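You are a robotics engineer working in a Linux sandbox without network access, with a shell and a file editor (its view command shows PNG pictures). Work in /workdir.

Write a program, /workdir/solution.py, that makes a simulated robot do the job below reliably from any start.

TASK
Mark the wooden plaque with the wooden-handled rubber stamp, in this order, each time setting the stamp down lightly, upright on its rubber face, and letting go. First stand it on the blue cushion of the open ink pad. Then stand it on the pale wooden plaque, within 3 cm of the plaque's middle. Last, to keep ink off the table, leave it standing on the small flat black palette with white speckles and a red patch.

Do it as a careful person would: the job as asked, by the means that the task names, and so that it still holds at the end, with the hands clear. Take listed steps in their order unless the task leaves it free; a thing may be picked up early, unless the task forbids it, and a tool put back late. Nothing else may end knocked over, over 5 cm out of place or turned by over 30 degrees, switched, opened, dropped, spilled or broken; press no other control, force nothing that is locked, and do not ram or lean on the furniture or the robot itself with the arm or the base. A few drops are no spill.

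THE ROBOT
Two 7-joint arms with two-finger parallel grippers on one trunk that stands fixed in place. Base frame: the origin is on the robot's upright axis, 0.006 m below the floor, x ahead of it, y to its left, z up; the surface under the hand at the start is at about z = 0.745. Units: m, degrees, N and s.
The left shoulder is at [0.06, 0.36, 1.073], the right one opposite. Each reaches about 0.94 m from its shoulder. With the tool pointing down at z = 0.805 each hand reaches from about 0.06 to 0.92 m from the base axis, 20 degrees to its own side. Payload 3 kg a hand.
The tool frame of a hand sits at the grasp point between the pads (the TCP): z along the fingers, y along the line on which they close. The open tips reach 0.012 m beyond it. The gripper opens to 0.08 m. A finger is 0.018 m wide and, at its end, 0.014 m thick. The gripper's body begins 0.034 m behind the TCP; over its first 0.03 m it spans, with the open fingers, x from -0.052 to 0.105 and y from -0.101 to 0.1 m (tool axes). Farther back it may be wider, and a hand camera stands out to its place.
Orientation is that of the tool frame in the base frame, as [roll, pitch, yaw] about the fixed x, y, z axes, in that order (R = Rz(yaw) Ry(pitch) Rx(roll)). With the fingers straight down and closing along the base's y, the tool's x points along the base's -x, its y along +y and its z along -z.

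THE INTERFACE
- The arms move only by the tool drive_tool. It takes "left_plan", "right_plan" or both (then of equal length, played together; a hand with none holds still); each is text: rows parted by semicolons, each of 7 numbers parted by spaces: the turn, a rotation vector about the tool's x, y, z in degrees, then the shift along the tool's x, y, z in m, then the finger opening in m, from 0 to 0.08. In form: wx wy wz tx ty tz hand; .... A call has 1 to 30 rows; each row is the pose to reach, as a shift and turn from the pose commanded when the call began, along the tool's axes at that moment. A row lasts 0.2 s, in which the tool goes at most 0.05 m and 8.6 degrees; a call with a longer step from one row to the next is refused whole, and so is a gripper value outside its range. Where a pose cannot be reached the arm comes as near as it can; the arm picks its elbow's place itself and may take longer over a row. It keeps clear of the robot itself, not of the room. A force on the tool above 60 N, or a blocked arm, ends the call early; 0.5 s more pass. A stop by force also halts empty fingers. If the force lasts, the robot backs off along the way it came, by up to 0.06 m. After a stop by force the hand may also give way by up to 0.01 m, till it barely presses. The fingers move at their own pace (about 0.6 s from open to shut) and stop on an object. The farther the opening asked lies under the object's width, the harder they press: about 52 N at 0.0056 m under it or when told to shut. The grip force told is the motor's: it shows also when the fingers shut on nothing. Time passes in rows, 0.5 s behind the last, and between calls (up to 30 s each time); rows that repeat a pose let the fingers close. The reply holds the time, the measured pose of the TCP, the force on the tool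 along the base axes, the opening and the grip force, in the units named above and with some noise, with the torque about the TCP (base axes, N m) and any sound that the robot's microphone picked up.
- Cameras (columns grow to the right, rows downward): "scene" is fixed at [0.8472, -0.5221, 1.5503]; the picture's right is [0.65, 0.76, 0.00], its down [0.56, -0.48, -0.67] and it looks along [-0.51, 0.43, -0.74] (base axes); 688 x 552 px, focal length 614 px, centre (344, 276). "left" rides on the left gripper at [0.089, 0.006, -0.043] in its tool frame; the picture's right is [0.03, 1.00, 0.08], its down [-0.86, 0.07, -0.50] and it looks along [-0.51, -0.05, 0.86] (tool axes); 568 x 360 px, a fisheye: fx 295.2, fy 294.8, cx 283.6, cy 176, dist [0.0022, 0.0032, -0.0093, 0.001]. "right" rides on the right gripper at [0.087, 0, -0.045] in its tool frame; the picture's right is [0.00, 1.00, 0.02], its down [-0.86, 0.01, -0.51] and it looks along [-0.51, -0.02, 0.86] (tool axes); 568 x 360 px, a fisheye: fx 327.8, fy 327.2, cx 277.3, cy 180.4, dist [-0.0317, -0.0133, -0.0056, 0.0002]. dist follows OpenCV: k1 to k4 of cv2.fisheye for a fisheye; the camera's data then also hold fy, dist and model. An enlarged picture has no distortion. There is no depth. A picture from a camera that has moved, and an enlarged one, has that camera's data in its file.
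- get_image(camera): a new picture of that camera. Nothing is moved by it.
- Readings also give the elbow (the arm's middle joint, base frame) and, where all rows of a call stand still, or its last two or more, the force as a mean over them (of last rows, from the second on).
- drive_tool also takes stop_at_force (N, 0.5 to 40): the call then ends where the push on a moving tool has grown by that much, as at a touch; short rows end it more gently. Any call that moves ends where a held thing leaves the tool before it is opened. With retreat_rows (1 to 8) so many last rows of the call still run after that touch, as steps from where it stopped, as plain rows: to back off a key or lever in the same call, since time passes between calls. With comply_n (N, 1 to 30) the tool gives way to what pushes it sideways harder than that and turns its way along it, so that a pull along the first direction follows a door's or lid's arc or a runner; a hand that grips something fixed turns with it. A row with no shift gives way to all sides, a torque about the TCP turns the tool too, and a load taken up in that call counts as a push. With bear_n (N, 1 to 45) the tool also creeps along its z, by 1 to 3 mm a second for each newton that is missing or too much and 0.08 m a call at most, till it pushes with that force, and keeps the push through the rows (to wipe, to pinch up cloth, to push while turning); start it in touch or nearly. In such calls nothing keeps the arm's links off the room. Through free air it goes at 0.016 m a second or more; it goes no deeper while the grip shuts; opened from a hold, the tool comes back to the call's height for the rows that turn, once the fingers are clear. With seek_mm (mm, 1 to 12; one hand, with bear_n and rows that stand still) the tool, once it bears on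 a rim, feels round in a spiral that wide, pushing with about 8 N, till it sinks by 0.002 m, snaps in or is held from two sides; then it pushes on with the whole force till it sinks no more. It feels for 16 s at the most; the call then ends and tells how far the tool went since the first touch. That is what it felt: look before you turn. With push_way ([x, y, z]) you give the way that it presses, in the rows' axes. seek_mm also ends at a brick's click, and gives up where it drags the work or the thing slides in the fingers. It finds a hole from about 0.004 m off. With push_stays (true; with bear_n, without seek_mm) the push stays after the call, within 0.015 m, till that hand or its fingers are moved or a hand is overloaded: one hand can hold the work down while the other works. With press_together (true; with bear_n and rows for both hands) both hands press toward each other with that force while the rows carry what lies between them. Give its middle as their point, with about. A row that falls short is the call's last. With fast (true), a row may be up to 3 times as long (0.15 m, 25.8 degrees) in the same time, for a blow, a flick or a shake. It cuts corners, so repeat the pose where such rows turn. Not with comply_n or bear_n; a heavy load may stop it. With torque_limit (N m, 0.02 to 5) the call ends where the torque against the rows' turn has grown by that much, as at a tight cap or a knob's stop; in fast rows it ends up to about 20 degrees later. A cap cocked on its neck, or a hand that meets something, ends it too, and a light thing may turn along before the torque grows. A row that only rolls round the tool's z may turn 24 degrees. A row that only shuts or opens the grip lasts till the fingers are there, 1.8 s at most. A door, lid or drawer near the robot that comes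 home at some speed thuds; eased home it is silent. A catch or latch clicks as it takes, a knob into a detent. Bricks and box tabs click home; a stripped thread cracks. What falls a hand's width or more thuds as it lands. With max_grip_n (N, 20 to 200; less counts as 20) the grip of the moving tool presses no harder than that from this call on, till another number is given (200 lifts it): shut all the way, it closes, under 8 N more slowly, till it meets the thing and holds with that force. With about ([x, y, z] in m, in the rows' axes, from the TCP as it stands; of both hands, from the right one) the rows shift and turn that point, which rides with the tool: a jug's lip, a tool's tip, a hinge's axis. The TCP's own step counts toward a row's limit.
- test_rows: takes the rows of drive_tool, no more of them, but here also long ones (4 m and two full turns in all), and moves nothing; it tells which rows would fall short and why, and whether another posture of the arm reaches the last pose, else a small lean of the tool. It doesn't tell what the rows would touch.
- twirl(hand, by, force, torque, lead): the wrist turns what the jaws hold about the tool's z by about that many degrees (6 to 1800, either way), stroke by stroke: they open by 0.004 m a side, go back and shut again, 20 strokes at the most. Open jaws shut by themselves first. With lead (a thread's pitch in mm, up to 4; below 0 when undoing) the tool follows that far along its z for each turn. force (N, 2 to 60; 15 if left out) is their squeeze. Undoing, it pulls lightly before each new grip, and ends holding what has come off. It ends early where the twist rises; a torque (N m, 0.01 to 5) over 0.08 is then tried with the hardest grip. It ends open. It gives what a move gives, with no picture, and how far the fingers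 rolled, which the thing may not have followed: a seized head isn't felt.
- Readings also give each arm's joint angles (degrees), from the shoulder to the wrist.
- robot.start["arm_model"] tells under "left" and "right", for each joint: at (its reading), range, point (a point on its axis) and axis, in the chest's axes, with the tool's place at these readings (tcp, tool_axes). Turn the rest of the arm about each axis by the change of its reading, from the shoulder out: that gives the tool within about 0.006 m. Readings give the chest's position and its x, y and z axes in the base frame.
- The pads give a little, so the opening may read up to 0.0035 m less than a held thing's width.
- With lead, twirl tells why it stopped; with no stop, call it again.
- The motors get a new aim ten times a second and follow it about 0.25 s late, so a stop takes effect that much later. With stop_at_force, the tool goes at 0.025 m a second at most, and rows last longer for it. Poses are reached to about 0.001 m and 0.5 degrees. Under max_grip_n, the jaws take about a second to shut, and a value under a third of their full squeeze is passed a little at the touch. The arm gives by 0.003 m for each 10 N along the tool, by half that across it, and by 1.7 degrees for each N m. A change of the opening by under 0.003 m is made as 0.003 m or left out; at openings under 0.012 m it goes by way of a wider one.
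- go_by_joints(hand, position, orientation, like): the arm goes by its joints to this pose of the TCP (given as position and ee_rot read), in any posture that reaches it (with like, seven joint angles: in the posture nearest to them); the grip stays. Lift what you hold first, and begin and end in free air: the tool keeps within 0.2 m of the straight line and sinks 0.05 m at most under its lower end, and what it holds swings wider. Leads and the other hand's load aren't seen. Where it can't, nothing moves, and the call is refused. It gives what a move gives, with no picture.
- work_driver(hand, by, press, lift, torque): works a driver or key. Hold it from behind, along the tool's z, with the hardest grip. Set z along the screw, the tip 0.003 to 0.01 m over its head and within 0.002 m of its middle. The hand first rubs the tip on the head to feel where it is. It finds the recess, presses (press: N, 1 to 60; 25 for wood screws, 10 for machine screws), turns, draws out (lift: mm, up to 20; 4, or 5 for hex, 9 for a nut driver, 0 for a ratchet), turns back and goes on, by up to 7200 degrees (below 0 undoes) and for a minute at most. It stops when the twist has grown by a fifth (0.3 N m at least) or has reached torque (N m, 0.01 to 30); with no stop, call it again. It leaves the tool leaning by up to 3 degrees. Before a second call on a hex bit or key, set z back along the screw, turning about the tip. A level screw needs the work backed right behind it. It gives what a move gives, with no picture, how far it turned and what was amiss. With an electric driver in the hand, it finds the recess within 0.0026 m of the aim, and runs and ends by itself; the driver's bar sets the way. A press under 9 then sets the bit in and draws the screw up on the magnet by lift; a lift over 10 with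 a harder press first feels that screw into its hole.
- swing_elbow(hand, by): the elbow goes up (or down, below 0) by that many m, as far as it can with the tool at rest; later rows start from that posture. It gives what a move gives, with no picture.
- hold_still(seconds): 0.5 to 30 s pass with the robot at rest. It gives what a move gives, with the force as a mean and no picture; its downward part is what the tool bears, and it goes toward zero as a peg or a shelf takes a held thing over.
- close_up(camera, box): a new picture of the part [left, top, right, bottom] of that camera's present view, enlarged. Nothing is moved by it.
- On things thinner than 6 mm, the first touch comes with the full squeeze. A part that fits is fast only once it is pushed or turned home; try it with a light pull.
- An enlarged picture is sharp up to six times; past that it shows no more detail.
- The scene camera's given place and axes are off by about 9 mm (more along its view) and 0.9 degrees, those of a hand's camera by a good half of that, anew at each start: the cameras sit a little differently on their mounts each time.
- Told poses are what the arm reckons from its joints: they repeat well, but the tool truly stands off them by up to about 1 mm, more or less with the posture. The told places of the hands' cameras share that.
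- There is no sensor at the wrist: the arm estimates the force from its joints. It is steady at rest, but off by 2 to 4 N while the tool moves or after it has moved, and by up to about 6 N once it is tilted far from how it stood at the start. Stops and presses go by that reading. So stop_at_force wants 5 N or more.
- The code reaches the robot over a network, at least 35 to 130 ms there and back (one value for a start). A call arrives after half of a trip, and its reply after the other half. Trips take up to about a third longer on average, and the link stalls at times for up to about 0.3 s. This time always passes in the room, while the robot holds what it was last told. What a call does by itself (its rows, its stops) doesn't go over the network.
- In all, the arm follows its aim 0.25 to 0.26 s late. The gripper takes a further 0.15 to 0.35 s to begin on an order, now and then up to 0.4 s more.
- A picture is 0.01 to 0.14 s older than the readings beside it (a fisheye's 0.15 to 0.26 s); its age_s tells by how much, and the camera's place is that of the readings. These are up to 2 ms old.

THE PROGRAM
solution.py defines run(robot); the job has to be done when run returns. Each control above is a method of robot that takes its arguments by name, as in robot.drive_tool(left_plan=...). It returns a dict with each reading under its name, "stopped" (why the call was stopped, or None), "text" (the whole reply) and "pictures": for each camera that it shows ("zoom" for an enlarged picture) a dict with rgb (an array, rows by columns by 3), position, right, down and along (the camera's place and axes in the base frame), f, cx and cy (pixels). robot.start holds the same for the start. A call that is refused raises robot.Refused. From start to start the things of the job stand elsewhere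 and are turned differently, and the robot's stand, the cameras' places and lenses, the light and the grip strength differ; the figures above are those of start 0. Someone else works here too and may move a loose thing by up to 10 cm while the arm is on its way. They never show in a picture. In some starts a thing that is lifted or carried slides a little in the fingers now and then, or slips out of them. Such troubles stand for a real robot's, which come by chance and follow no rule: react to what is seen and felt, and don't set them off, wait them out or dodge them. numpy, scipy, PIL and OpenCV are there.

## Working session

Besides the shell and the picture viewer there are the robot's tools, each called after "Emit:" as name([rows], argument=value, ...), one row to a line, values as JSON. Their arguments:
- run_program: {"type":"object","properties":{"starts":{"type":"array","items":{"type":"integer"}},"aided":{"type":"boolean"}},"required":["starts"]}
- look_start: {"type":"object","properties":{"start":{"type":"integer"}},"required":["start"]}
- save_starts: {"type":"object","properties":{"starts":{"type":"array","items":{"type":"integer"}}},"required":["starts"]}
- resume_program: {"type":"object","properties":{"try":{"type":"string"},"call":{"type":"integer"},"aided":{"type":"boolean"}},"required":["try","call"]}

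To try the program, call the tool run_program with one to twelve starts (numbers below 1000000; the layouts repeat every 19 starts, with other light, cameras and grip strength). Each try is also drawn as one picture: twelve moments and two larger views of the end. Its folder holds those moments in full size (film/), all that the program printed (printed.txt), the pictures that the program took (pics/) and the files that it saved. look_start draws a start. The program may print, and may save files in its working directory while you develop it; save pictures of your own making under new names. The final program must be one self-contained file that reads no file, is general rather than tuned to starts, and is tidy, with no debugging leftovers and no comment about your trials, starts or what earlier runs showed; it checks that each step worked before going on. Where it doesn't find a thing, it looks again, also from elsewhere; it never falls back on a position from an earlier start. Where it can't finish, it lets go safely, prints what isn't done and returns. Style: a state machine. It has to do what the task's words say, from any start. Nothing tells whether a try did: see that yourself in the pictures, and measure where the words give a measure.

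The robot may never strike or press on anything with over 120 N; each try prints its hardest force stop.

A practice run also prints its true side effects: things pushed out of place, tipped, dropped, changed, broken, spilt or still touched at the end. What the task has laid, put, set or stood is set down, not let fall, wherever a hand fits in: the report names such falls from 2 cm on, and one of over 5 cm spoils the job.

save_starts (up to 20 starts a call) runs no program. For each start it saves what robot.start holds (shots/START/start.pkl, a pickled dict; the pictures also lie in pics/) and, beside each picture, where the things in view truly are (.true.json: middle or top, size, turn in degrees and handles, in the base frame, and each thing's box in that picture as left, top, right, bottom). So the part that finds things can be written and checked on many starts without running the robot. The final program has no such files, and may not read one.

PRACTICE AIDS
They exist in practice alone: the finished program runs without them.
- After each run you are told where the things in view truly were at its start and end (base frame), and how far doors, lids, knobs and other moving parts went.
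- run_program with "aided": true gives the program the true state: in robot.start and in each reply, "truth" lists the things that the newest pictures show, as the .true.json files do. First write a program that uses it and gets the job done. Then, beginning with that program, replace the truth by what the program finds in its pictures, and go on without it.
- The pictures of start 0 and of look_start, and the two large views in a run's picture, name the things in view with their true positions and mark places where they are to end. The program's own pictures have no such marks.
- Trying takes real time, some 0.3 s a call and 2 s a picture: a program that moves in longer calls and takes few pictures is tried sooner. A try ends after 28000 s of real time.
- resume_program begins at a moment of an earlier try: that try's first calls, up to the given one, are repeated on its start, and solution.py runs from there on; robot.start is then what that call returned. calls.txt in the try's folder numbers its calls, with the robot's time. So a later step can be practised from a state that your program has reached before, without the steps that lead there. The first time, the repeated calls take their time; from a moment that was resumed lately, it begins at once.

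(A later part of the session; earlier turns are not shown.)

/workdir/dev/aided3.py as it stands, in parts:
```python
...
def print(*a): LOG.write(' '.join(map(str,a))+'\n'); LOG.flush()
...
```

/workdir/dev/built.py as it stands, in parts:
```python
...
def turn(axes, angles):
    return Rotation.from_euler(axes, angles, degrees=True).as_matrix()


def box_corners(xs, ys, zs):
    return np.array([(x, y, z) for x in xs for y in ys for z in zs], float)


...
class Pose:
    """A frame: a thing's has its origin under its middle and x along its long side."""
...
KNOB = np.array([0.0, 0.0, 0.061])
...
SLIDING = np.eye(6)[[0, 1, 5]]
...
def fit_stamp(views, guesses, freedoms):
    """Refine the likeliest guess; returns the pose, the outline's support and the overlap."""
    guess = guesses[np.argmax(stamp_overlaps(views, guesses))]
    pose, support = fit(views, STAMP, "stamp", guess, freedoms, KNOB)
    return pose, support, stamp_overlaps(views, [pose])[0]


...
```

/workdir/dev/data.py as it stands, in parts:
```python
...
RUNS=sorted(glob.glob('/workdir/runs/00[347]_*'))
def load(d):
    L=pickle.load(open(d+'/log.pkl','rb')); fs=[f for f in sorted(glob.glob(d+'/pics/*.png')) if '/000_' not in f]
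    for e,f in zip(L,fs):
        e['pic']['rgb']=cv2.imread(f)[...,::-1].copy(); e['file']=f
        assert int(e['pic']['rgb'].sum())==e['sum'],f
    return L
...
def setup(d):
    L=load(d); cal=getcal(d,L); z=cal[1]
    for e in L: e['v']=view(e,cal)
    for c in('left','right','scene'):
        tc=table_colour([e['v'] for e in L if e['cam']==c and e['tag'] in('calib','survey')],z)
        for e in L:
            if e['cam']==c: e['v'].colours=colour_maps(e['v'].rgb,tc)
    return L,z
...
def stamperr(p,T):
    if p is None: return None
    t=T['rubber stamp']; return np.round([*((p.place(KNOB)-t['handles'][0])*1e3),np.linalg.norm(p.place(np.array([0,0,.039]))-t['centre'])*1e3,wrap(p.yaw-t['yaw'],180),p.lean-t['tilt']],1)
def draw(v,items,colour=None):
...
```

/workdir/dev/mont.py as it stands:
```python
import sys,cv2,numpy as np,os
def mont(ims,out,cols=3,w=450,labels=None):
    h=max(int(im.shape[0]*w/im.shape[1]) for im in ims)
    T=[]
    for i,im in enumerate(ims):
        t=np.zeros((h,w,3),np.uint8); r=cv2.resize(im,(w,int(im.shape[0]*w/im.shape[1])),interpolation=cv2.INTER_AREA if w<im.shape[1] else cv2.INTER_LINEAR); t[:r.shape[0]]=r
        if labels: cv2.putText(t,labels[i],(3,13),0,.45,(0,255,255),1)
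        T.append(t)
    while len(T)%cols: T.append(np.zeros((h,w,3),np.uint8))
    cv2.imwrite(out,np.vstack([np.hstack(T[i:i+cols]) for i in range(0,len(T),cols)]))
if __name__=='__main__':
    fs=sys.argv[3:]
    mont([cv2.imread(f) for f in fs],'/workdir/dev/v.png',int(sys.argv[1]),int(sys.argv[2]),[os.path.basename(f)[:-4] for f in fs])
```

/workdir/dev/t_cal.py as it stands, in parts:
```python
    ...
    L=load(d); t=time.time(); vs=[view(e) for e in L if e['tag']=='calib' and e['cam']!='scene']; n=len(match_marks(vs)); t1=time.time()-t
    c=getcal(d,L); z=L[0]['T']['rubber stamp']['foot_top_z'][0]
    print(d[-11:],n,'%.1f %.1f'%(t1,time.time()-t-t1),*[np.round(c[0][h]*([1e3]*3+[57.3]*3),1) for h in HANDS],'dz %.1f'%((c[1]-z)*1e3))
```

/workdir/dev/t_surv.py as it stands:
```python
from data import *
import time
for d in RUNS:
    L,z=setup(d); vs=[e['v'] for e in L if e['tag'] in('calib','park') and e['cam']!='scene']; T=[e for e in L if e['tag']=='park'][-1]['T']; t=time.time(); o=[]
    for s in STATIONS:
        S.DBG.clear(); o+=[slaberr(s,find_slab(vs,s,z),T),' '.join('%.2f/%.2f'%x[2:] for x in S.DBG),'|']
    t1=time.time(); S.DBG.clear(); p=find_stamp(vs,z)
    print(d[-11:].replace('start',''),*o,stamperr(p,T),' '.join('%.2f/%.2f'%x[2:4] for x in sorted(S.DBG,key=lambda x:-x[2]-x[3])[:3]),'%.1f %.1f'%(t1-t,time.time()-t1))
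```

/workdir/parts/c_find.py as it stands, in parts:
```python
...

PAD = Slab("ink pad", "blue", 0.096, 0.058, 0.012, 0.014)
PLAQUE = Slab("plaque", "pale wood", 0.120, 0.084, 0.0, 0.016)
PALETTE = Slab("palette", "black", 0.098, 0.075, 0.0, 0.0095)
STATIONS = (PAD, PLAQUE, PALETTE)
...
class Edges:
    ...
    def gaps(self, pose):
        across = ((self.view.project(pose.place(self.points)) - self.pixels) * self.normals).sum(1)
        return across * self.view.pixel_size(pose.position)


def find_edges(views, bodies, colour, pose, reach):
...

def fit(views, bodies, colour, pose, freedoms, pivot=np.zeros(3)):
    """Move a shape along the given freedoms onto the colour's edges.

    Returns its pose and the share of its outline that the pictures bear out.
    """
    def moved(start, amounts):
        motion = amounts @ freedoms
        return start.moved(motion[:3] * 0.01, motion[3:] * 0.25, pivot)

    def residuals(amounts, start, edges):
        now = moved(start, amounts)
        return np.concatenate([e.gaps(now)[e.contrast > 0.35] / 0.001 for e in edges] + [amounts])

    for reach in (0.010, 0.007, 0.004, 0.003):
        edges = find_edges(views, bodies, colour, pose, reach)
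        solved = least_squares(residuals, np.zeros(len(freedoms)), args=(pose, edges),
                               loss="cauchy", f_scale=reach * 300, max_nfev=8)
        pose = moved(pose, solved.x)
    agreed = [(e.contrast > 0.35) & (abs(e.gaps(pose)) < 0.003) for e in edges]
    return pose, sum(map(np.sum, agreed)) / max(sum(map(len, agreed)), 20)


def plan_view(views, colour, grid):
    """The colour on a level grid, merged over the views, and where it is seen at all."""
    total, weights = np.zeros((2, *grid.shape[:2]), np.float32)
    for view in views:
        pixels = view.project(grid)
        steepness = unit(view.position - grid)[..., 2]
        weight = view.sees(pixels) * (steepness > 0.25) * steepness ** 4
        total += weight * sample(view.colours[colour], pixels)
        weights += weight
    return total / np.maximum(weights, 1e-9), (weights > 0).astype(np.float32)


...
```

View /workdir/dev/v.png

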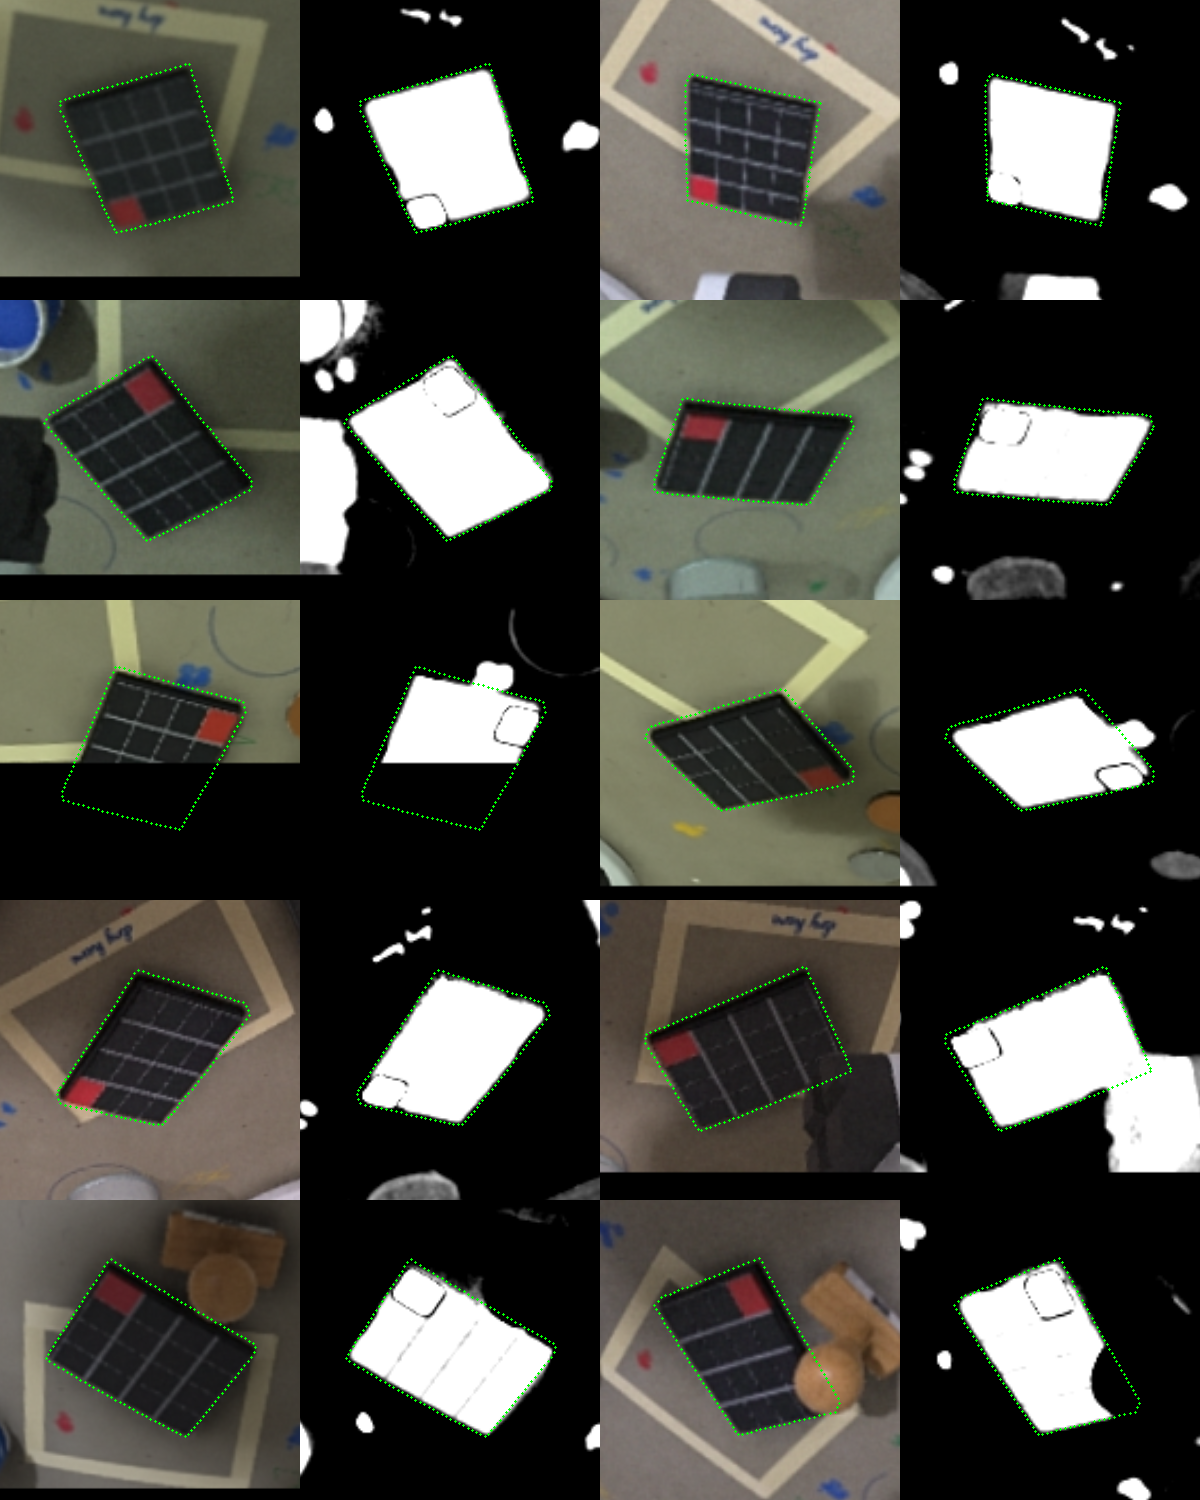

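```bash
cd /workdir && python - <<'E'
s=open('parts/c_find.py').read()
old=s[s.index('def fit(views'):s.index('def plan_view')]
new='''def fit(views, bodies, colour, pose, freedoms, pivot=np.zeros(3)):
    """Move a shape along the given freedoms onto the colour's edges.

    Blur and size put all edges a little in or out; that swell is fitted too.
    Returns the pose and the share of its outline that the pictures bear out.
    """
    def moved(start, amounts):
        motion = amounts @ freedoms
        return start.moved(motion[:3] * 0.01, motion[3:] * 0.25, pivot)

    def residuals(unknowns, start, edges):
        now = moved(start, unknowns[1:])
        return np.concatenate([e.gaps(now)[e.contrast > 0.35] / 0.001 + unknowns[0] for e in edges] + [unknowns])

    for reach in (0.010, 0.007, 0.005, 0.004):
        edges = find_edges(views, bodies, colour, pose, reach)
        swell, *amounts = least_squares(residuals, np.zeros(1 + len(freedoms)), args=(pose, edges),
                                        loss="cauchy", f_scale=reach * 250, max_nfev=8).x
        pose = moved(pose, amounts)
    agreed = [(e.contrast > 0.35) & (abs(e.gaps(pose) + swell * 0.001) < 0.003) for e in edges]
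    return pose, sum(map(np.sum, agreed)) / max(sum(map(len, agreed)), 20)


'''
s=s.replace(old,new)
s=s.replace('0.096, 0.058, 0.012, 0.014','0.102, 0.064, 0.012, 0.014').replace('0.098, 0.075, 0.0, 0.0095','0.095, 0.072, 0.0, 0.0095')
open('parts/c_find.py','w').write(s)
E
cd dev && python t_surv.py
```

```text
003_12 [1.1 0.6] 0.93/0.98 | [3.  0.8] 0.89/0.98 | [1.1 0. ] 0.91/0.99 0.71/0.35 0.68/0.67 | [ 1.  -0.1 -0.4  1.6  4.6  1.6] 0.81/0.88 0.67/0.56 0.67/0.54 1.4 1.3
/003_3 [ 0.9 -0.7] 0.97/1.00 | [ 1.  -0.3] 0.93/1.00 | [ 0.7 -0.4] 0.91/0.99 0.74/0.43 0.63/0.67 | [-0.   1.5  0.9  1.9 -0.5  0.5] 0.80/0.97 0.67/0.55 0.60/0.61 1.3 1.3
/003_5 [2.2 0.2] 0.92/1.00 | [ 1.4 -0.2] 0.86/0.99 | [ 1.4 -0.2] 0.76/0.48 0.70/0.76 0.65/0.65 | [ 1.6 -0.5 -2.6  3.1 -1.2  0.7] 0.71/0.75 0.70/0.62 0.59/0.48 1.3 1.3
/004_0 [2.1 0.5] 0.95/0.99 | [5.8 0.2] 0.83/0.80 | [0.4 0.2] 0.81/0.94 0.70/0.33 0.67/0.29 | [1.8 0.3 0.8 2.1 1.4 0.5] 0.76/0.92 0.60/0.57 0.63/0.52 1.3 1.2
/004_1 [0.3 0.2] 0.97/1.00 | [0.8 0.1] 0.90/0.99 | [1.9 0.4] 0.91/0.95 0.63/0.31 0.63/0.39 | [-0.5  0.4 -0.6  0.8 -0.4  2.4] 0.86/0.88 0.68/0.52 0.46/0.51 1.3 1.4
004_10 [0.9 0.3] 0.95/0.99 | [ 1.1 -0.3] 0.86/0.99 | [ 0.3 -0.4] 0.93/1.00 0.65/0.73 0.59/0.39 | [ 0.6  0.9 -0.9  1.4 -1.2  0.2] 0.90/1.00 0.72/0.54 0.49/0.59 1.4 1.2
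004_11 [ 1.9 -0.1] 0.98/0.99 | [ 2.1 -0.1] 0.90/0.99 | [ 0.9 -0.1] 0.89/1.00 0.68/0.36 0.64/0.45 | [ 0.3 -1.2  0.7  1.4  0.   0.9] 0.87/0.97 0.65/0.60 0.59/0.66 1.3 1.3
004_13 [2.2 0.4] 0.98/0.99 | [ 2.1 -0.2] 0.90/0.96 | [0.5 0.8] 0.90/0.97 0.64/0.47 0.61/0.81 | [ 0.2  0.6 -2.1  2.5 -1.   1.8] 0.83/0.86 0.61/0.58 0.54/0.62 1.4 1.4
004_14 [2.1 0.4] 0.94/0.99 | [ 2.4 -0.4] 0.86/0.97 | [ 1.8 -1.6] 0.91/0.84 0.69/0.70 0.61/0.51 | [ 1.1  1.3 -1.   3.1  0.4  3.4] 0.75/0.85 0.44/0.63 0.58/0.41 1.4 1.2
/004_2 [ 1.8 -0.2] 0.93/0.99 | [ 2.3 -0.1] 0.84/0.94 | [0.3 0.1] 0.89/0.94 0.69/0.40 0.66/0.37 | [ 2.  -1.3 -0.8  2.9  0.5  0.4] 0.86/0.97 0.69/0.61 0.73/0.54 1.3 1.3
/004_4 [ 1.  -0.3] 0.94/1.00 | [ 0.4 -0. ] 0.91/0.98 | [ 1.7 -0.7] 0.89/0.95 0.72/0.45 0.62/0.62 | [-0.3  0.2 -1.3  1.5  0.6  0.6] 0.84/0.88 0.66/0.47 0.60/0.48 1.4 0.9
/004_6 [0.8 0.1] 0.86/0.99 | [0.8 0.3] 0.91/0.98 | [0.3 0.7] 0.87/0.91 0.65/0.73 0.65/0.42 | [ 0.3  0.5  0.3  0.9 -0.5  0.8] 0.87/0.97 0.71/0.56 0.57/0.64 1.4 1.4
/004_7 [1.7 0.4] 0.98/1.00 | [1.4 0.3] 0.94/0.99 | [ 1.3 -0.3] 0.87/0.92 0.66/0.71 0.62/0.50 | [ 1.1 -0.2  0.8  1.7 -0.6  2.1] 0.82/0.95 0.66/0.54 0.55/0.61 1.4 1.3
/004_8 [0.1 0.3] 0.94/1.00 | [1.6 0.3] 0.88/0.99 | [ 1.4 -0.3] 0.90/0.97 0.63/0.80 0.62/0.44 | [-0.3  0.9 -0.   1.2  0.1  1.1] 0.81/0.97 0.61/0.65 0.66/0.59 1.4 1.4
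/004_9 [1.5 0.6] 0.94/0.98 | [1.2 0.6] 0.89/0.99 | [1.7 0.9] 0.86/0.98 0.69/0.31 0.63/0.68 | [-1.  -0.8 -2.3  2.4 -1.2  2.1] 0.81/0.93 0.72/0.63 0.44/0.64 1.3 1.1
/007_0 [2.6 0.5] 0.95/0.99 | [6.6 0.3] 0.82/0.79 | [0.3 0.3] 0.81/0.94 0.71/0.35 0.67/0.29 | [ 1.5 -0.3  1.   2.   0.9  0.8] 0.75/0.90 0.61/0.62 0.60/0.61 1.3 1.3
007_15 [ 2.2 -0.4] 0.81/0.98 | [ 1.8 -0.3] 0.87/0.99 | [ 0.8 -0.2] 0.92/0.99 0.64/0.44 0.64/0.44 | [ 0.1  0.3 -1.7  1.7 -0.4  0.7] 0.75/0.91 0.64/0.54 0.56/0.58 1.3 1.3
007_16 [ 2.1 -0.2] 0.93/0.98 | [2.8 0. ] 0.91/0.98 | [1.5 0.3] 0.92/0.98 0.63/0.74 0.58/0.45 | [ 0.7 -2.4 -1.4  3.  -0.8  0.4] 0.81/0.92 0.50/0.58 0.61/0.44 1.3 1.3
007_17 [ 1.6 -0.7] 0.94/0.98 | [2.2 0.3] 0.79/0.99 | [ 1.  -0.2] 0.87/0.98 0.64/0.43 0.59/0.50 | [ 1.5 -1.1  0.1  1.8 -0.7  0.3] 0.90/1.00 0.73/0.57 0.67/0.57 1.3 1.1
007_18 [0.3 0.5] 0.96/0.99 | [1.9 0.7] 0.84/0.99 | [1.3 0.8] 0.87/0.95 0.64/0.52 0.64/0.44 | [ 0.9  0.7  0.   1.7 -0.6  1. ] 0.91/0.99 0.67/0.62 0.63/0.57 1.3 1.3
007_22 [ 1.3 -0.3] 0.92/1.00 | [1.4 0.3] 0.88/1.00 | [ 0.8 -0.3] 0.88/0.98 0.67/0.46 0.61/0.47 | [ 1.4 -0.  -0.1  1.5 -0.4  0.3] 0.84/0.98 0.49/0.64 0.62/0.45 1.3 1.4
007_24 [1.7 0.6] 0.94/0.99 | [ 1.6 -0.1] 0.89/0.99 | [ 0.1 -0.4] 0.74/0.53 0.72/0.89 0.64/0.73 | [ 2.3 -0.3 -1.8  3.5  1.1  2. ] 0.74/0.74 0.63/0.60 0.58/0.60 1.3 1.2
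007_31 [1.6 0.4] 0.91/0.98 | [0.7 0.3] 0.90/0.95 | [ 0.6 -0.2] 0.87/0.95 0.70/0.38 0.63/0.68 | [-0.6  0.1  1.5  1.6  3.6  2. ] 0.82/0.85 0.61/0.63 0.65/0.54 1.4 1.3
007_47 [1.2 0.6] 0.96/0.99 | [1.5 0.2] 0.91/0.99 | [1.2 0.6] 0.86/0.99 0.64/0.34 0.61/0.63 | [-0.7  1.8 -0.5  1.7 -0.   1.2] 0.89/0.96 0.75/0.63 0.51/0.60 1.3 1.3
/007_6 [ 1.2 -0.1] 0.86/0.99 | [0.9 0.3] 0.91/0.98 | [0.2 0.5] 0.87/0.90 0.66/0.72 0.65/0.43 | [ 0.2  0.4  0.1  0.7 -0.5  0.8] 0.87/0.97 0.70/0.51 0.56/0.61 1.4 1.4
```

```bash
cd /workdir/dev && cat > t_mv.py <<'E'
from data import *
for d in RUNS:
    L=pickle.load(open(d+'/log.pkl','rb')); first={}
    for i,e in enumerate(L):
        if e['tag']=='lift': first.pop('rubber stamp',None); stop=True
        for n,t in e['T'].items():
            if n=='rubber stamp' and any(x['tag']=='lift' for x in L[:i+1]): continue
            c=np.array(t.get('centre',t.get('top')))
            if n in first and np.linalg.norm(first[n]-c)>.004: print(d[-12:],i,e['tag'],n,first[n],c)
            first[n]=c
E
python t_mv.py
cat > t_track.py <<'E'
from data import *
import time
rng=np.random.default_rng(0)
for d in RUNS:
    L,z=setup(d); o=[]
    for e in L:
        if e['tag']==sys.argv[1] and not e['zoom']:
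            t=e['T']['rubber stamp']; zz=z+round((t['foot_top_z'][0]-L[0]['T']['rubber stamp']['foot_top_z'][0]),3) if 'rubber stamp' in L[0]['T'] else t['foot_top_z'][0]
            g=Pose(np.array([*(np.array(t['centre'][:2])+rng.uniform(-.006,.006,2)),zz]),turn('z',t['yaw']+rng.uniform(-10,10)))
            gs=[g.moved(s,[0,0,a],KNOB) for s in box_corners((-.007,0,.007),(-.007,0,.007),(0,)) for a in(-.2,0,.2)]
            p,su,ov=fit_stamp([e['v']],gs,SLIDING); er=stamperr(p,e['T'])
            o.append('%4.1f %4.1f %.2f/%.2f |'%(np.hypot(*er[:2]),er[4],ov,su))
    print(d[-11:].replace('start',''),*o)
E
for t in hover around placed; do echo $t; python t_track.py $t; done
```

```text
/003_start12 2 calib foiled card token [0.883 0.261 0.734] [0.703 0.2   0.734]
/003_start12 16 carry crayon stub [ 0.954 -0.358  0.737] [1.089 0.396 0.746]
/003_start12 17 low foiled card token [0.703 0.2   0.734] [0.883 0.261 0.734]
/003_start12 18 placed crayon stub [1.089 0.396 0.746] [1.038 0.386 0.746]
/003_start12 21 around crayon stub [1.038 0.386 0.746] [1.089 0.396 0.746]
/003_start12 22 lift foiled card token [0.883 0.261 0.734] [0.703 0.2   0.734]
/003_start12 23 carry crayon stub [1.089 0.396 0.746] [ 0.954 -0.358  0.737]
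/003_start12 30 carry foiled card token [0.703 0.2   0.734] [0.883 0.261 0.734]
s/003_start3 3 calib foiled card token [0.826 0.181 0.733] [0.742 0.142 0.733]
s/003_start3 4 calib foiled card token [0.742 0.142 0.733] [0.826 0.181 0.733]
s/003_start3 5 calib foiled card token [0.826 0.181 0.733] [0.742 0.142 0.733]
s/003_start3 10 calib foiled card token [0.742 0.142 0.733] [0.826 0.181 0.733]
s/003_start3 12 hover foiled card token [0.826 0.181 0.733] [0.742 0.142 0.733]
s/003_start3 16 carry foiled card token [0.742 0.142 0.733] [0.826 0.181 0.733]
s/003_start3 23 carry foiled card token [0.826 0.181 0.733] [0.742 0.142 0.733]
s/003_start3 23 carry crayon stub [1.043 0.264 0.744] [ 0.868 -0.437  0.735]
s/003_start3 30 carry foiled card token [0.742 0.142 0.733] [0.826 0.181 0.733]
s/003_start5 3 calib foiled card token [0.794 0.086 0.737] [0.72  0.114 0.737]
s/003_start5 4 calib foiled card token [0.72  0.114 0.737] [0.794 0.086 0.737]
s/003_start5 36 carry foiled card token [0.794 0.086 0.737] [0.72  0.114 0.737]
s/004_start0 1 calib foiled card token [0.655 0.162 0.747] [0.763 0.137 0.747]
s/004_start0 7 calib foiled card token [0.763 0.137 0.747] [0.655 0.162 0.747]
s/004_start0 8 calib foiled card token [0.655 0.162 0.747] [0.763 0.137 0.747]
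s/004_start1 23 low foiled card token [0.717 0.115 0.751] [0.6   0.166 0.751]
s/004_start1 32 tipped foiled card token [0.6   0.166 0.751] [0.717 0.115 0.751]
/004_start10 3 calib foiled card token [0.681 0.258 0.736] [0.623 0.288 0.736]
/004_start10 4 calib foiled card token [0.623 0.288 0.736] [0.681 0.258 0.736]
/004_start10 8 calib foiled card token [0.681 0.258 0.736] [0.623 0.288 0.736]
/004_start10 9 calib foiled card token [0.623 0.288 0.736] [0.681 0.258 0.736]
/004_start10 15 carry crayon stub [ 0.874 -0.288  0.738] [0.924 0.449 0.747]
/004_start10 22 carry crayon stub [0.924 0.449 0.747] [ 0.874 -0.288  0.738]
/004_start10 29 carry foiled card token [0.681 0.258 0.736] [0.623 0.288 0.736]
/004_start10 32 tipped foiled card token [0.623 0.288 0.736] [0.681 0.258 0.736]
/004_start11 7 calib foiled card token [0.766 0.114 0.74 ] [0.651 0.142 0.74 ]
/004_start11 8 calib foiled card token [0.651 0.142 0.74 ] [0.766 0.114 0.74 ]
/004_start11 29 carry foiled card token [0.766 0.114 0.74 ] [0.651 0.142 0.74 ]
/004_start11 32 tipped foiled card token [0.651 0.142 0.74 ] [0.766 0.114 0.74 ]
/004_start13 3 calib foiled card token [0.681 0.136 0.74 ] [0.59  0.221 0.74 ]
/004_start13 9 calib foiled card token [0.59  0.221 0.74 ] [0.681 0.136 0.74 ]
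/004_start13 11 hover foiled card token [0.681 0.136 0.74 ] [0.59  0.221 0.74 ]
/004_start13 15 carry foiled card token [0.59  0.221 0.74 ] [0.681 0.136 0.74 ]
/004_start13 29 carry foiled card token [0.681 0.136 0.74 ] [0.59  0.221 0.74 ]
/004_start13 32 tipped foiled card token [0.59  0.221 0.74 ] [0.681 0.136 0.74 ]
/004_start13 33 fallen foiled card token [0.681 0.136 0.74 ] [0.59  0.221 0.74 ]
/004_start14 1 calib foiled card token [0.798 0.414 0.738] [0.662 0.437 0.738]
/004_start14 17 placed foiled card token [0.662 0.437 0.738] [0.798 0.414 0.738]
/004_start14 20 around foiled card token [0.798 0.414 0.738] [0.662 0.437 0.738]
/004_start14 29 carry foiled card token [0.662 0.437 0.738] [0.798 0.414 0.738]
/004_start14 32 tipped foiled card token [0.798 0.414 0.738] [0.662 0.437 0.738]
/004_start14 33 fallen foiled card token [0.662 0.437 0.738] [0.798 0.414 0.738]
s/004_start2 13 around foiled card token [0.765 0.175 0.75 ] [0.666 0.235 0.75 ]
s/004_start2 19 fallen foiled card token [0.666 0.235 0.75 ] [0.765 0.175 0.75 ]
s/004_start4 1 calib foiled card token [0.85  0.131 0.745] [0.739 0.168 0.745]
s/004_start4 3 calib foiled card token [0.739 0.168 0.745] [0.85  0.131 0.745]
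s/004_start4 4 calib foiled card token [0.85  0.131 0.745] [0.739 0.168 0.745]
s/004_start4 8 calib foiled card token [0.739 0.168 0.745] [0.85  0.131 0.745]
s/004_start4 29 carry foiled card token [0.85  0.131 0.745] [0.739 0.168 0.745]
s/004_start4 32 tipped foiled card token [0.739 0.168 0.745] [0.85  0.131 0.745]
s/004_start6 2 calib foiled card token [0.777 0.197 0.741] [0.714 0.164 0.741]
s/004_start6 3 calib foiled card token [0.714 0.164 0.741] [0.777 0.197 0.741]
s/004_start6 25 fallen foiled card token [0.777 0.197 0.741] [0.714 0.164 0.741]
s/004_start7 1 calib foiled card token [0.596 0.278 0.739] [0.655 0.206 0.739]
s/004_start7 3 calib foiled card token [0.655 0.206 0.739] [0.596 0.278 0.739]
s/004_start7 15 carry foiled card token [0.596 0.278 0.739] [0.655 0.206 0.739]
s/004_start7 22 carry foiled card token [0.655 0.206 0.739] [0.596 0.278 0.739]
s/004_start7 23 low foiled card token [0.596 0.278 0.739] [0.655 0.206 0.739]
s/004_start7 27 around foiled card token [0.655 0.206 0.739] [0.596 0.278 0.739]
s/004_start8 7 calib foiled card token [0.733 0.177 0.733] [0.635 0.118 0.733]
s/004_start8 8 calib foiled card token [0.635 0.118 0.733] [0.733 0.177 0.733]
s/004_start8 22 carry foiled card token [0.733 0.177 0.733] [0.635 0.118 0.733]
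s/004_start8 29 carry foiled card token [0.635 0.118 0.733] [0.733 0.177 0.733]
s/004_start9 1 calib foiled card token [0.574 0.4   0.738] [0.651 0.333 0.738]
s/004_start9 2 calib foiled card token [0.651 0.333 0.738] [0.574 0.4   0.738]
s/004_start9 11 hover foiled card token [0.574 0.4   0.738] [0.651 0.333 0.738]
s/004_start9 29 carry foiled card token [0.651 0.333 0.738] [0.574 0.4   0.738]
s/004_start9 32 tipped foiled card token [0.574 0.4   0.738] [0.651 0.333 0.738]
s/004_start9 35 fallen crayon stub [ 0.85  -0.211  0.74 ] [0.872 0.519 0.749]
s/004_start9 37 end foiled card token [0.651 0.333 0.738] [0.574 0.4   0.738]
s/007_start0 1 calib foiled card token [0.655 0.162 0.747] [0.763 0.137 0.747]
s/007_start0 7 calib foiled card token [0.763 0.137 0.747] [0.655 0.162 0.747]
s/007_start0 8 calib foiled card token [0.655 0.162 0.747] [0.763 0.137 0.747]
/007_start15 2 calib foiled card token [0.771 0.291 0.748] [0.664 0.318 0.748]
/007_start15 3 calib foiled card token [0.664 0.318 0.748] [0.771 0.291 0.748]
/007_start15 4 calib foiled card token [0.771 0.291 0.748] [0.664 0.318 0.748]
/007_start15 11 hover foiled card token [0.664 0.318 0.748] [0.771 0.291 0.748]
/007_start15 15 carry foiled card token [0.771 0.291 0.748] [0.664 0.318 0.748]
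/007_start15 22 carry crayon stub [0.965 0.435 0.759] [ 0.903 -0.29   0.75 ]
/007_start15 33 fallen black paint palette [0.701 0.038 0.751] [0.704 0.041 0.751]
/007_start16 1 calib foiled card token [0.575 0.385 0.733] [0.647 0.303 0.733]
/007_start16 2 calib foiled card token [0.647 0.303 0.733] [0.575 0.385 0.733]
/007_start16 4 calib foiled card token [0.575 0.385 0.733] [0.647 0.303 0.733]
/007_start16 5 park foiled card token [0.647 0.303 0.733] [0.575 0.385 0.733]
/007_start16 15 carry foiled card token [0.575 0.385 0.733] [0.647 0.303 0.733]
/007_start16 24 placed foiled card token [0.647 0.303 0.733] [0.575 0.385 0.733]
/007_start17 7 calib foiled card token [0.697 0.233 0.746] [0.58  0.217 0.746]
/007_start17 8 calib foiled card token [0.58  0.217 0.746] [0.697 0.233 0.746]
/007_start17 13 around foiled card token [0.697 0.233 0.746] [0.58  0.217 0.746]
/007_start17 14 lift foiled card token [0.58  0.217 0.746] [0.697 0.233 0.746]
/007_start17 15 carry foiled card token [0.697 0.233 0.746] [0.58  0.217 0.746]
/007_start17 16 low foiled card token [0.58  0.217 0.746] [0.697 0.233 0.746]
/007_start17 22 carry foiled card token [0.697 0.233 0.746] [0.58  0.217 0.746]
/007_start17 29 carry foiled card token [0.58  0.217 0.746] [0.697 0.233 0.746]
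/007_start18 7 calib foiled card token [0.777 0.126 0.738] [0.626 0.152 0.738]
/007_start18 8 calib foiled card token [0.626 0.152 0.738] [0.777 0.126 0.738]
/007_start22 2 calib foiled card token [0.826 0.181 0.733] [0.742 0.142 0.733]
/007_start22 3 calib foiled card token [0.742 0.142 0.733] [0.826 0.181 0.733]
/007_start22 4 calib foiled card token [0.826 0.181 0.733] [0.742 0.142 0.733]
/007_start22 9 calib foiled card token [0.742 0.142 0.733] [0.826 0.181 0.733]
/007_start22 11 hover foiled card token [0.826 0.181 0.733] [0.742 0.142 0.733]
/007_start22 15 carry foiled card token [0.742 0.142 0.733] [0.826 0.181 0.733]
/007_start22 15 carry crayon stub [ 0.868 -0.437  0.735] [1.043 0.264 0.744]
/007_start22 22 carry foiled card token [0.826 0.181 0.733] [0.742 0.142 0.733]
/007_start22 22 carry crayon stub [1.043 0.264 0.744] [ 0.868 -0.437  0.735]
/007_start22 29 carry foiled card token [0.742 0.142 0.733] [0.826 0.181 0.733]
/007_start22 35 fallen foiled card token [0.826 0.181 0.733] [0.742 0.142 0.733]
/007_start24 1 calib foiled card token [0.72  0.114 0.737] [0.794 0.086 0.737]
/007_start24 2 calib foiled card token [0.794 0.086 0.737] [0.72  0.114 0.737]
/007_start24 3 calib foiled card token [0.72  0.114 0.737] [0.794 0.086 0.737]
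/007_start24 36 carry foiled card token [0.794 0.086 0.737] [0.72  0.114 0.737]
/007_start24 39 tipped foiled card token [0.72  0.114 0.737] [0.794 0.086 0.737]
/007_start31 1 calib foiled card token [0.883 0.261 0.734] [0.703 0.2   0.734]
/007_start31 13 around foiled card token [0.703 0.2   0.734] [0.883 0.261 0.734]
/007_start31 14 lift foiled card token [0.883 0.261 0.734] [0.703 0.2   0.734]
/007_start31 15 carry foiled card token [0.703 0.2   0.734] [0.883 0.261 0.734]
/007_start31 15 carry crayon stub [ 0.954 -0.358  0.737] [1.089 0.396 0.746]
/007_start31 17 placed crayon stub [1.089 0.396 0.746] [1.038 0.386 0.746]
/007_start31 20 around crayon stub [1.038 0.386 0.746] [1.089 0.396 0.746]
/007_start31 22 carry foiled card token [0.883 0.261 0.734] [0.703 0.2   0.734]
/007_start31 22 carry crayon stub [1.089 0.396 0.746] [ 0.954 -0.358  0.737]
/007_start47 1 calib foiled card token [0.574 0.4   0.738] [0.651 0.333 0.738]
/007_start47 2 calib foiled card token [0.651 0.333 0.738] [0.574 0.4   0.738]
/007_start47 11 hover foiled card token [0.574 0.4   0.738] [0.651 0.333 0.738]
/007_start47 29 carry foiled card token [0.651 0.333 0.738] [0.574 0.4   0.738]
s/007_start6 2 calib foiled card token [0.777 0.197 0.741] [0.714 0.164 0.741]
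s/007_start6 3 calib foiled card token [0.714 0.164 0.741] [0.777 0.197 0.741]
s/007_start6 20 around crayon stub [0.967 0.392 0.752] [1.018 0.379 0.752]
s/007_start6 21 lift crayon stub [1.018 0.379 0.752] [0.967 0.392 0.752]
s/007_start6 22 carry crayon stub [0.967 0.392 0.752] [ 0.917 -0.365  0.743]
hover
003_12  0.4  3.8 0.84/0.88 |  1.6  1.5 0.87/0.97 |  3.9 -1.9 0.76/0.99 |
/003_3  2.5  3.7 0.80/0.89 |  1.2 -2.1 0.69/0.93 |  1.7 -1.7 0.78/1.00 |
/003_5  4.2 -2.0 0.77/0.84 |  1.8  0.4 0.77/0.84 |  1.2 -5.8 0.87/0.99 |  1.7 -1.3 0.77/1.00 |
/004_0  2.7  0.2 0.85/0.94 |
/004_1  0.9 -4.7 0.85/0.95 |  0.6  4.1 0.89/0.88 |  1.2  1.9 0.82/1.00 |
004_10  1.1  0.9 0.80/0.90 |  2.0 -1.7 0.71/1.00 |  0.4  0.2 0.88/0.99 |
004_11  1.3  4.8 0.88/0.95 |  1.3 -4.0 0.79/0.98 |  1.3 -1.4 0.78/0.97 |
004_13  1.4  3.4 0.85/1.00 |  2.1  0.4 0.74/1.00 |  0.4  2.1 0.76/1.00 |
004_14  2.6  2.8 0.70/0.95 |  2.5  1.6 0.77/0.89 |  2.8  1.8 0.82/1.00 |
/004_2  1.6 -3.5 0.80/0.94 |
/004_4  0.9  4.6 0.87/0.96 |  1.7  2.2 0.84/0.93 |  2.3  1.3 0.75/0.95 |
/004_6  1.0  0.7 0.87/0.99 |  2.0 -0.5 0.79/1.00 |
/004_7  0.6  2.9 0.83/1.00 |  1.6  2.5 0.88/0.98 |  1.0  1.4 0.83/0.97 |
/004_8  0.6 -0.9 0.69/0.97 |  0.6 -0.7 0.76/1.00 |  1.7  1.1 0.85/1.00 |
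/004_9  0.3  4.4 0.77/0.95 |  0.4 -5.2 0.85/0.89 |  2.4  3.6 0.75/0.87 |
/007_0  3.1  0.9 0.85/0.94 |  1.8 -2.6 0.76/0.98 |  4.3  3.2 0.73/0.93 |
007_15  1.1  4.6 0.76/0.91 |  1.1  4.0 0.80/0.93 |  1.5  1.8 0.70/0.83 |
007_16  2.2  3.1 0.84/0.98 |  1.5 -1.9 0.77/0.97 |  3.0 -4.3 0.73/0.99 |
007_17  1.7  3.1 0.84/0.98 |  0.7 -1.6 0.85/0.98 |  1.5 -1.1 0.84/0.99 |
007_18  1.3  0.5 0.88/1.00 |  2.0  2.3 0.75/1.00 |  1.8  2.6 0.85/0.93 |
007_22  2.3  6.8 0.77/0.96 |  1.4 -0.8 0.72/0.92 |  1.9 -1.7 0.75/0.97 |
007_24  4.7 -2.8 0.77/0.88 |  2.4 -4.2 0.90/1.00 |  3.6 -2.3 0.88/0.97 |  2.8 -2.3 0.82/0.97 |
007_31  1.3  3.0 0.83/0.83 |  1.8 -3.4 0.83/0.90 |
007_47  1.2  2.8 0.84/0.92 |  0.9 -5.6 0.89/0.95 |  1.1  3.0 0.83/0.91 |
/007_6  1.0  0.8 0.87/0.99 |  2.1 -0.4 0.80/1.00 |  1.6  3.0 0.84/0.99 |
around
003_12  2.9 -0.4 0.78/0.97 |  3.1  1.7 0.67/0.91 |  1.7 -0.9 0.66/0.73 |
/003_3  3.4 -1.4 0.75/0.93 |  3.6 -0.2 0.74/0.97 |  2.3 -0.8 0.77/0.95 |
/003_5  2.2  1.6 0.73/0.98 |  1.8  1.1 0.72/0.97 |  1.3 -5.5 0.74/0.73 |  0.5 -1.8 0.72/0.76 |
/004_0  0.6  1.1 0.75/0.89 |
/004_1  2.9 -0.4 0.76/0.92 |  2.6 -0.9 0.80/0.95 |  2.4  1.6 0.78/0.75 |
004_10  1.6 -0.5 0.64/0.99 |  1.8 -1.9 0.79/0.97 |  2.8  3.1 0.84/0.96 |
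004_11  1.4 -0.5 0.78/0.98 |  2.3 -0.2 0.72/0.92 |  1.1 -1.6 0.77/0.81 |
004_13  2.8  2.1 0.82/0.96 |  2.7  0.4 0.86/0.95 |  2.8  3.8 0.76/0.86 |
004_14  2.8 -1.6 0.72/0.96 |  2.6 -1.3 0.78/0.96 |  2.3 -0.8 0.63/0.76 |
/004_2  2.6  0.3 0.69/0.90 |
/004_4  1.9  1.0 0.80/0.93 |  0.5  0.4 0.75/0.85 |  0.3 -1.0 0.76/0.94 |
/004_6  3.9  0.7 0.76/0.96 |  4.7  1.4 0.66/0.91 |
/004_7  1.5  3.2 0.72/0.79 |  1.0  1.5 0.81/0.97 |  1.0  2.5 0.75/0.81 |
/004_8  1.7  0.0 0.64/0.99 |  1.0  0.8 0.80/0.93 |  1.1 -0.0 0.81/0.97 |
/004_9  3.3 -0.9 0.66/0.94 |  2.7  0.0 0.77/0.93 |  2.4 -0.4 0.64/0.90 |
/007_0  0.7  2.2 0.72/0.99 |  2.5  0.9 0.61/0.84 |  0.1  1.0 0.61/0.94 |
007_15  2.2 -1.2 0.70/0.97 |  1.1 -1.4 0.69/0.97 |  3.6 -1.3 0.64/0.70 |
007_16  2.2 -0.8 0.73/0.94 |  2.1 -0.9 0.78/0.94 |  2.0  1.0 0.67/0.76 |
007_17  2.1 -1.3 0.72/0.96 |  2.2 -0.5 0.81/0.91 |  1.2 -1.0 0.81/0.95 |
007_18  3.0  1.7 0.81/1.00 |  2.4  8.5 0.82/0.91 |  2.4  0.8 0.74/0.98 |
007_22  1.5 -1.8 0.68/0.94 |  2.1 -0.7 0.65/0.96 |  0.9 -1.2 0.77/0.96 |
007_24  0.5  1.9 0.77/0.99 |  1.8  0.1 0.76/0.71 |  0.5 -0.5 0.75/0.76 |  1.4 -2.2 0.72/0.73 |
007_31  2.4 -1.0 0.76/0.97 |  3.3  2.8 0.60/0.87 |
007_47  3.1 -0.3 0.71/0.96 |  1.7  0.9 0.78/0.87 |  3.0 -0.7 0.67/0.82 |
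/007_6  4.1  0.9 0.76/0.86 |  2.0 -2.8 0.65/0.70 |  2.8 -0.2 0.72/0.96 |
placed
003_12  0.3  4.1 0.86/0.87 |  1.3  1.6 0.76/0.99 |  2.6 -1.5 0.72/0.94 |
/003_3  2.1  3.4 0.70/0.93 |  1.3 -2.9 0.69/0.93 |  2.1 -1.8 0.81/0.92 |
/003_5  0.7 -2.5 0.85/0.87 |  1.4 -5.1 0.71/0.93 |  1.6 -3.5 0.70/0.95 |
/004_0
/004_1  0.4 -3.5 0.88/0.95 |  1.8  2.7 0.84/0.98 |  0.4  3.6 0.78/0.82 |
004_10  0.8 -3.3 0.73/0.82 |  1.2 -1.6 0.84/0.99 |  1.1  1.2 0.80/0.95 |
004_11  1.6  6.9 0.84/0.87 |  1.7 -2.3 0.76/0.99 |  2.1 -2.6 0.69/0.99 |
004_13  2.0  1.5 0.75/0.98 |  0.4  0.1 0.54/0.90 |  1.4  2.8 0.74/1.00 |
004_14  2.5  2.3 0.76/0.91 |  2.6  2.8 0.81/0.99 |  1.7  0.2 0.72/0.92 |
/004_2
/004_4  0.9  4.3 0.87/0.96 |  2.4  2.8 0.78/0.95 |  0.5  2.1 0.78/0.84 |
/004_6  1.1  1.6 0.79/0.97 |
/004_7  1.2  3.4 0.88/0.96 |  1.3  1.4 0.83/1.00 |  0.5  2.7 0.72/0.95 |
/004_8  0.7 -0.2 0.73/0.87 |  1.3 -2.9 0.80/1.00 |  1.1  0.7 0.81/0.95 |
/004_9  0.6  3.7 0.85/0.92 |  2.1 -4.4 0.74/0.92 |  2.0 -1.2 0.71/0.93 |
/007_0  1.8 -1.8 0.82/0.94 |  4.0 -2.8 0.76/0.96 |  1.6  1.1 0.68/0.77 |
007_15  1.7  1.5 0.80/0.90 |  1.5  2.9 0.70/0.80 |  1.2  2.4 0.69/0.77 |
007_16  1.1  3.7 0.79/0.93 |  2.0 -1.6 0.77/0.97 |  2.4 -1.8 0.77/0.88 |
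007_17  1.4  2.8 0.81/0.92 |  1.1 -1.2 0.83/1.00 |  0.7 -0.8 0.84/0.95 |
007_18  0.8  1.2 0.79/1.00 |  2.2  1.1 0.86/0.99 |  1.3 -0.1 0.74/0.94 |
007_22  1.0  4.6 0.74/0.91 |  3.2 -0.5 0.68/0.80 |  0.1 -0.2 0.82/0.97 |
007_24  1.8 -3.4 0.87/0.89 |  2.5 -1.6 0.81/1.00 |  2.1 -4.1 0.74/0.90 |
007_31  1.1  2.0 0.85/0.84 |
007_47  1.0  5.3 0.87/0.86 |  0.8 -4.1 0.82/0.95 |  0.7  1.7 0.75/0.90 |
/007_6  1.1  1.0 0.79/0.97 |  2.2 -1.1 0.84/1.00 |  1.3  0.6 0.71/0.90 |
```

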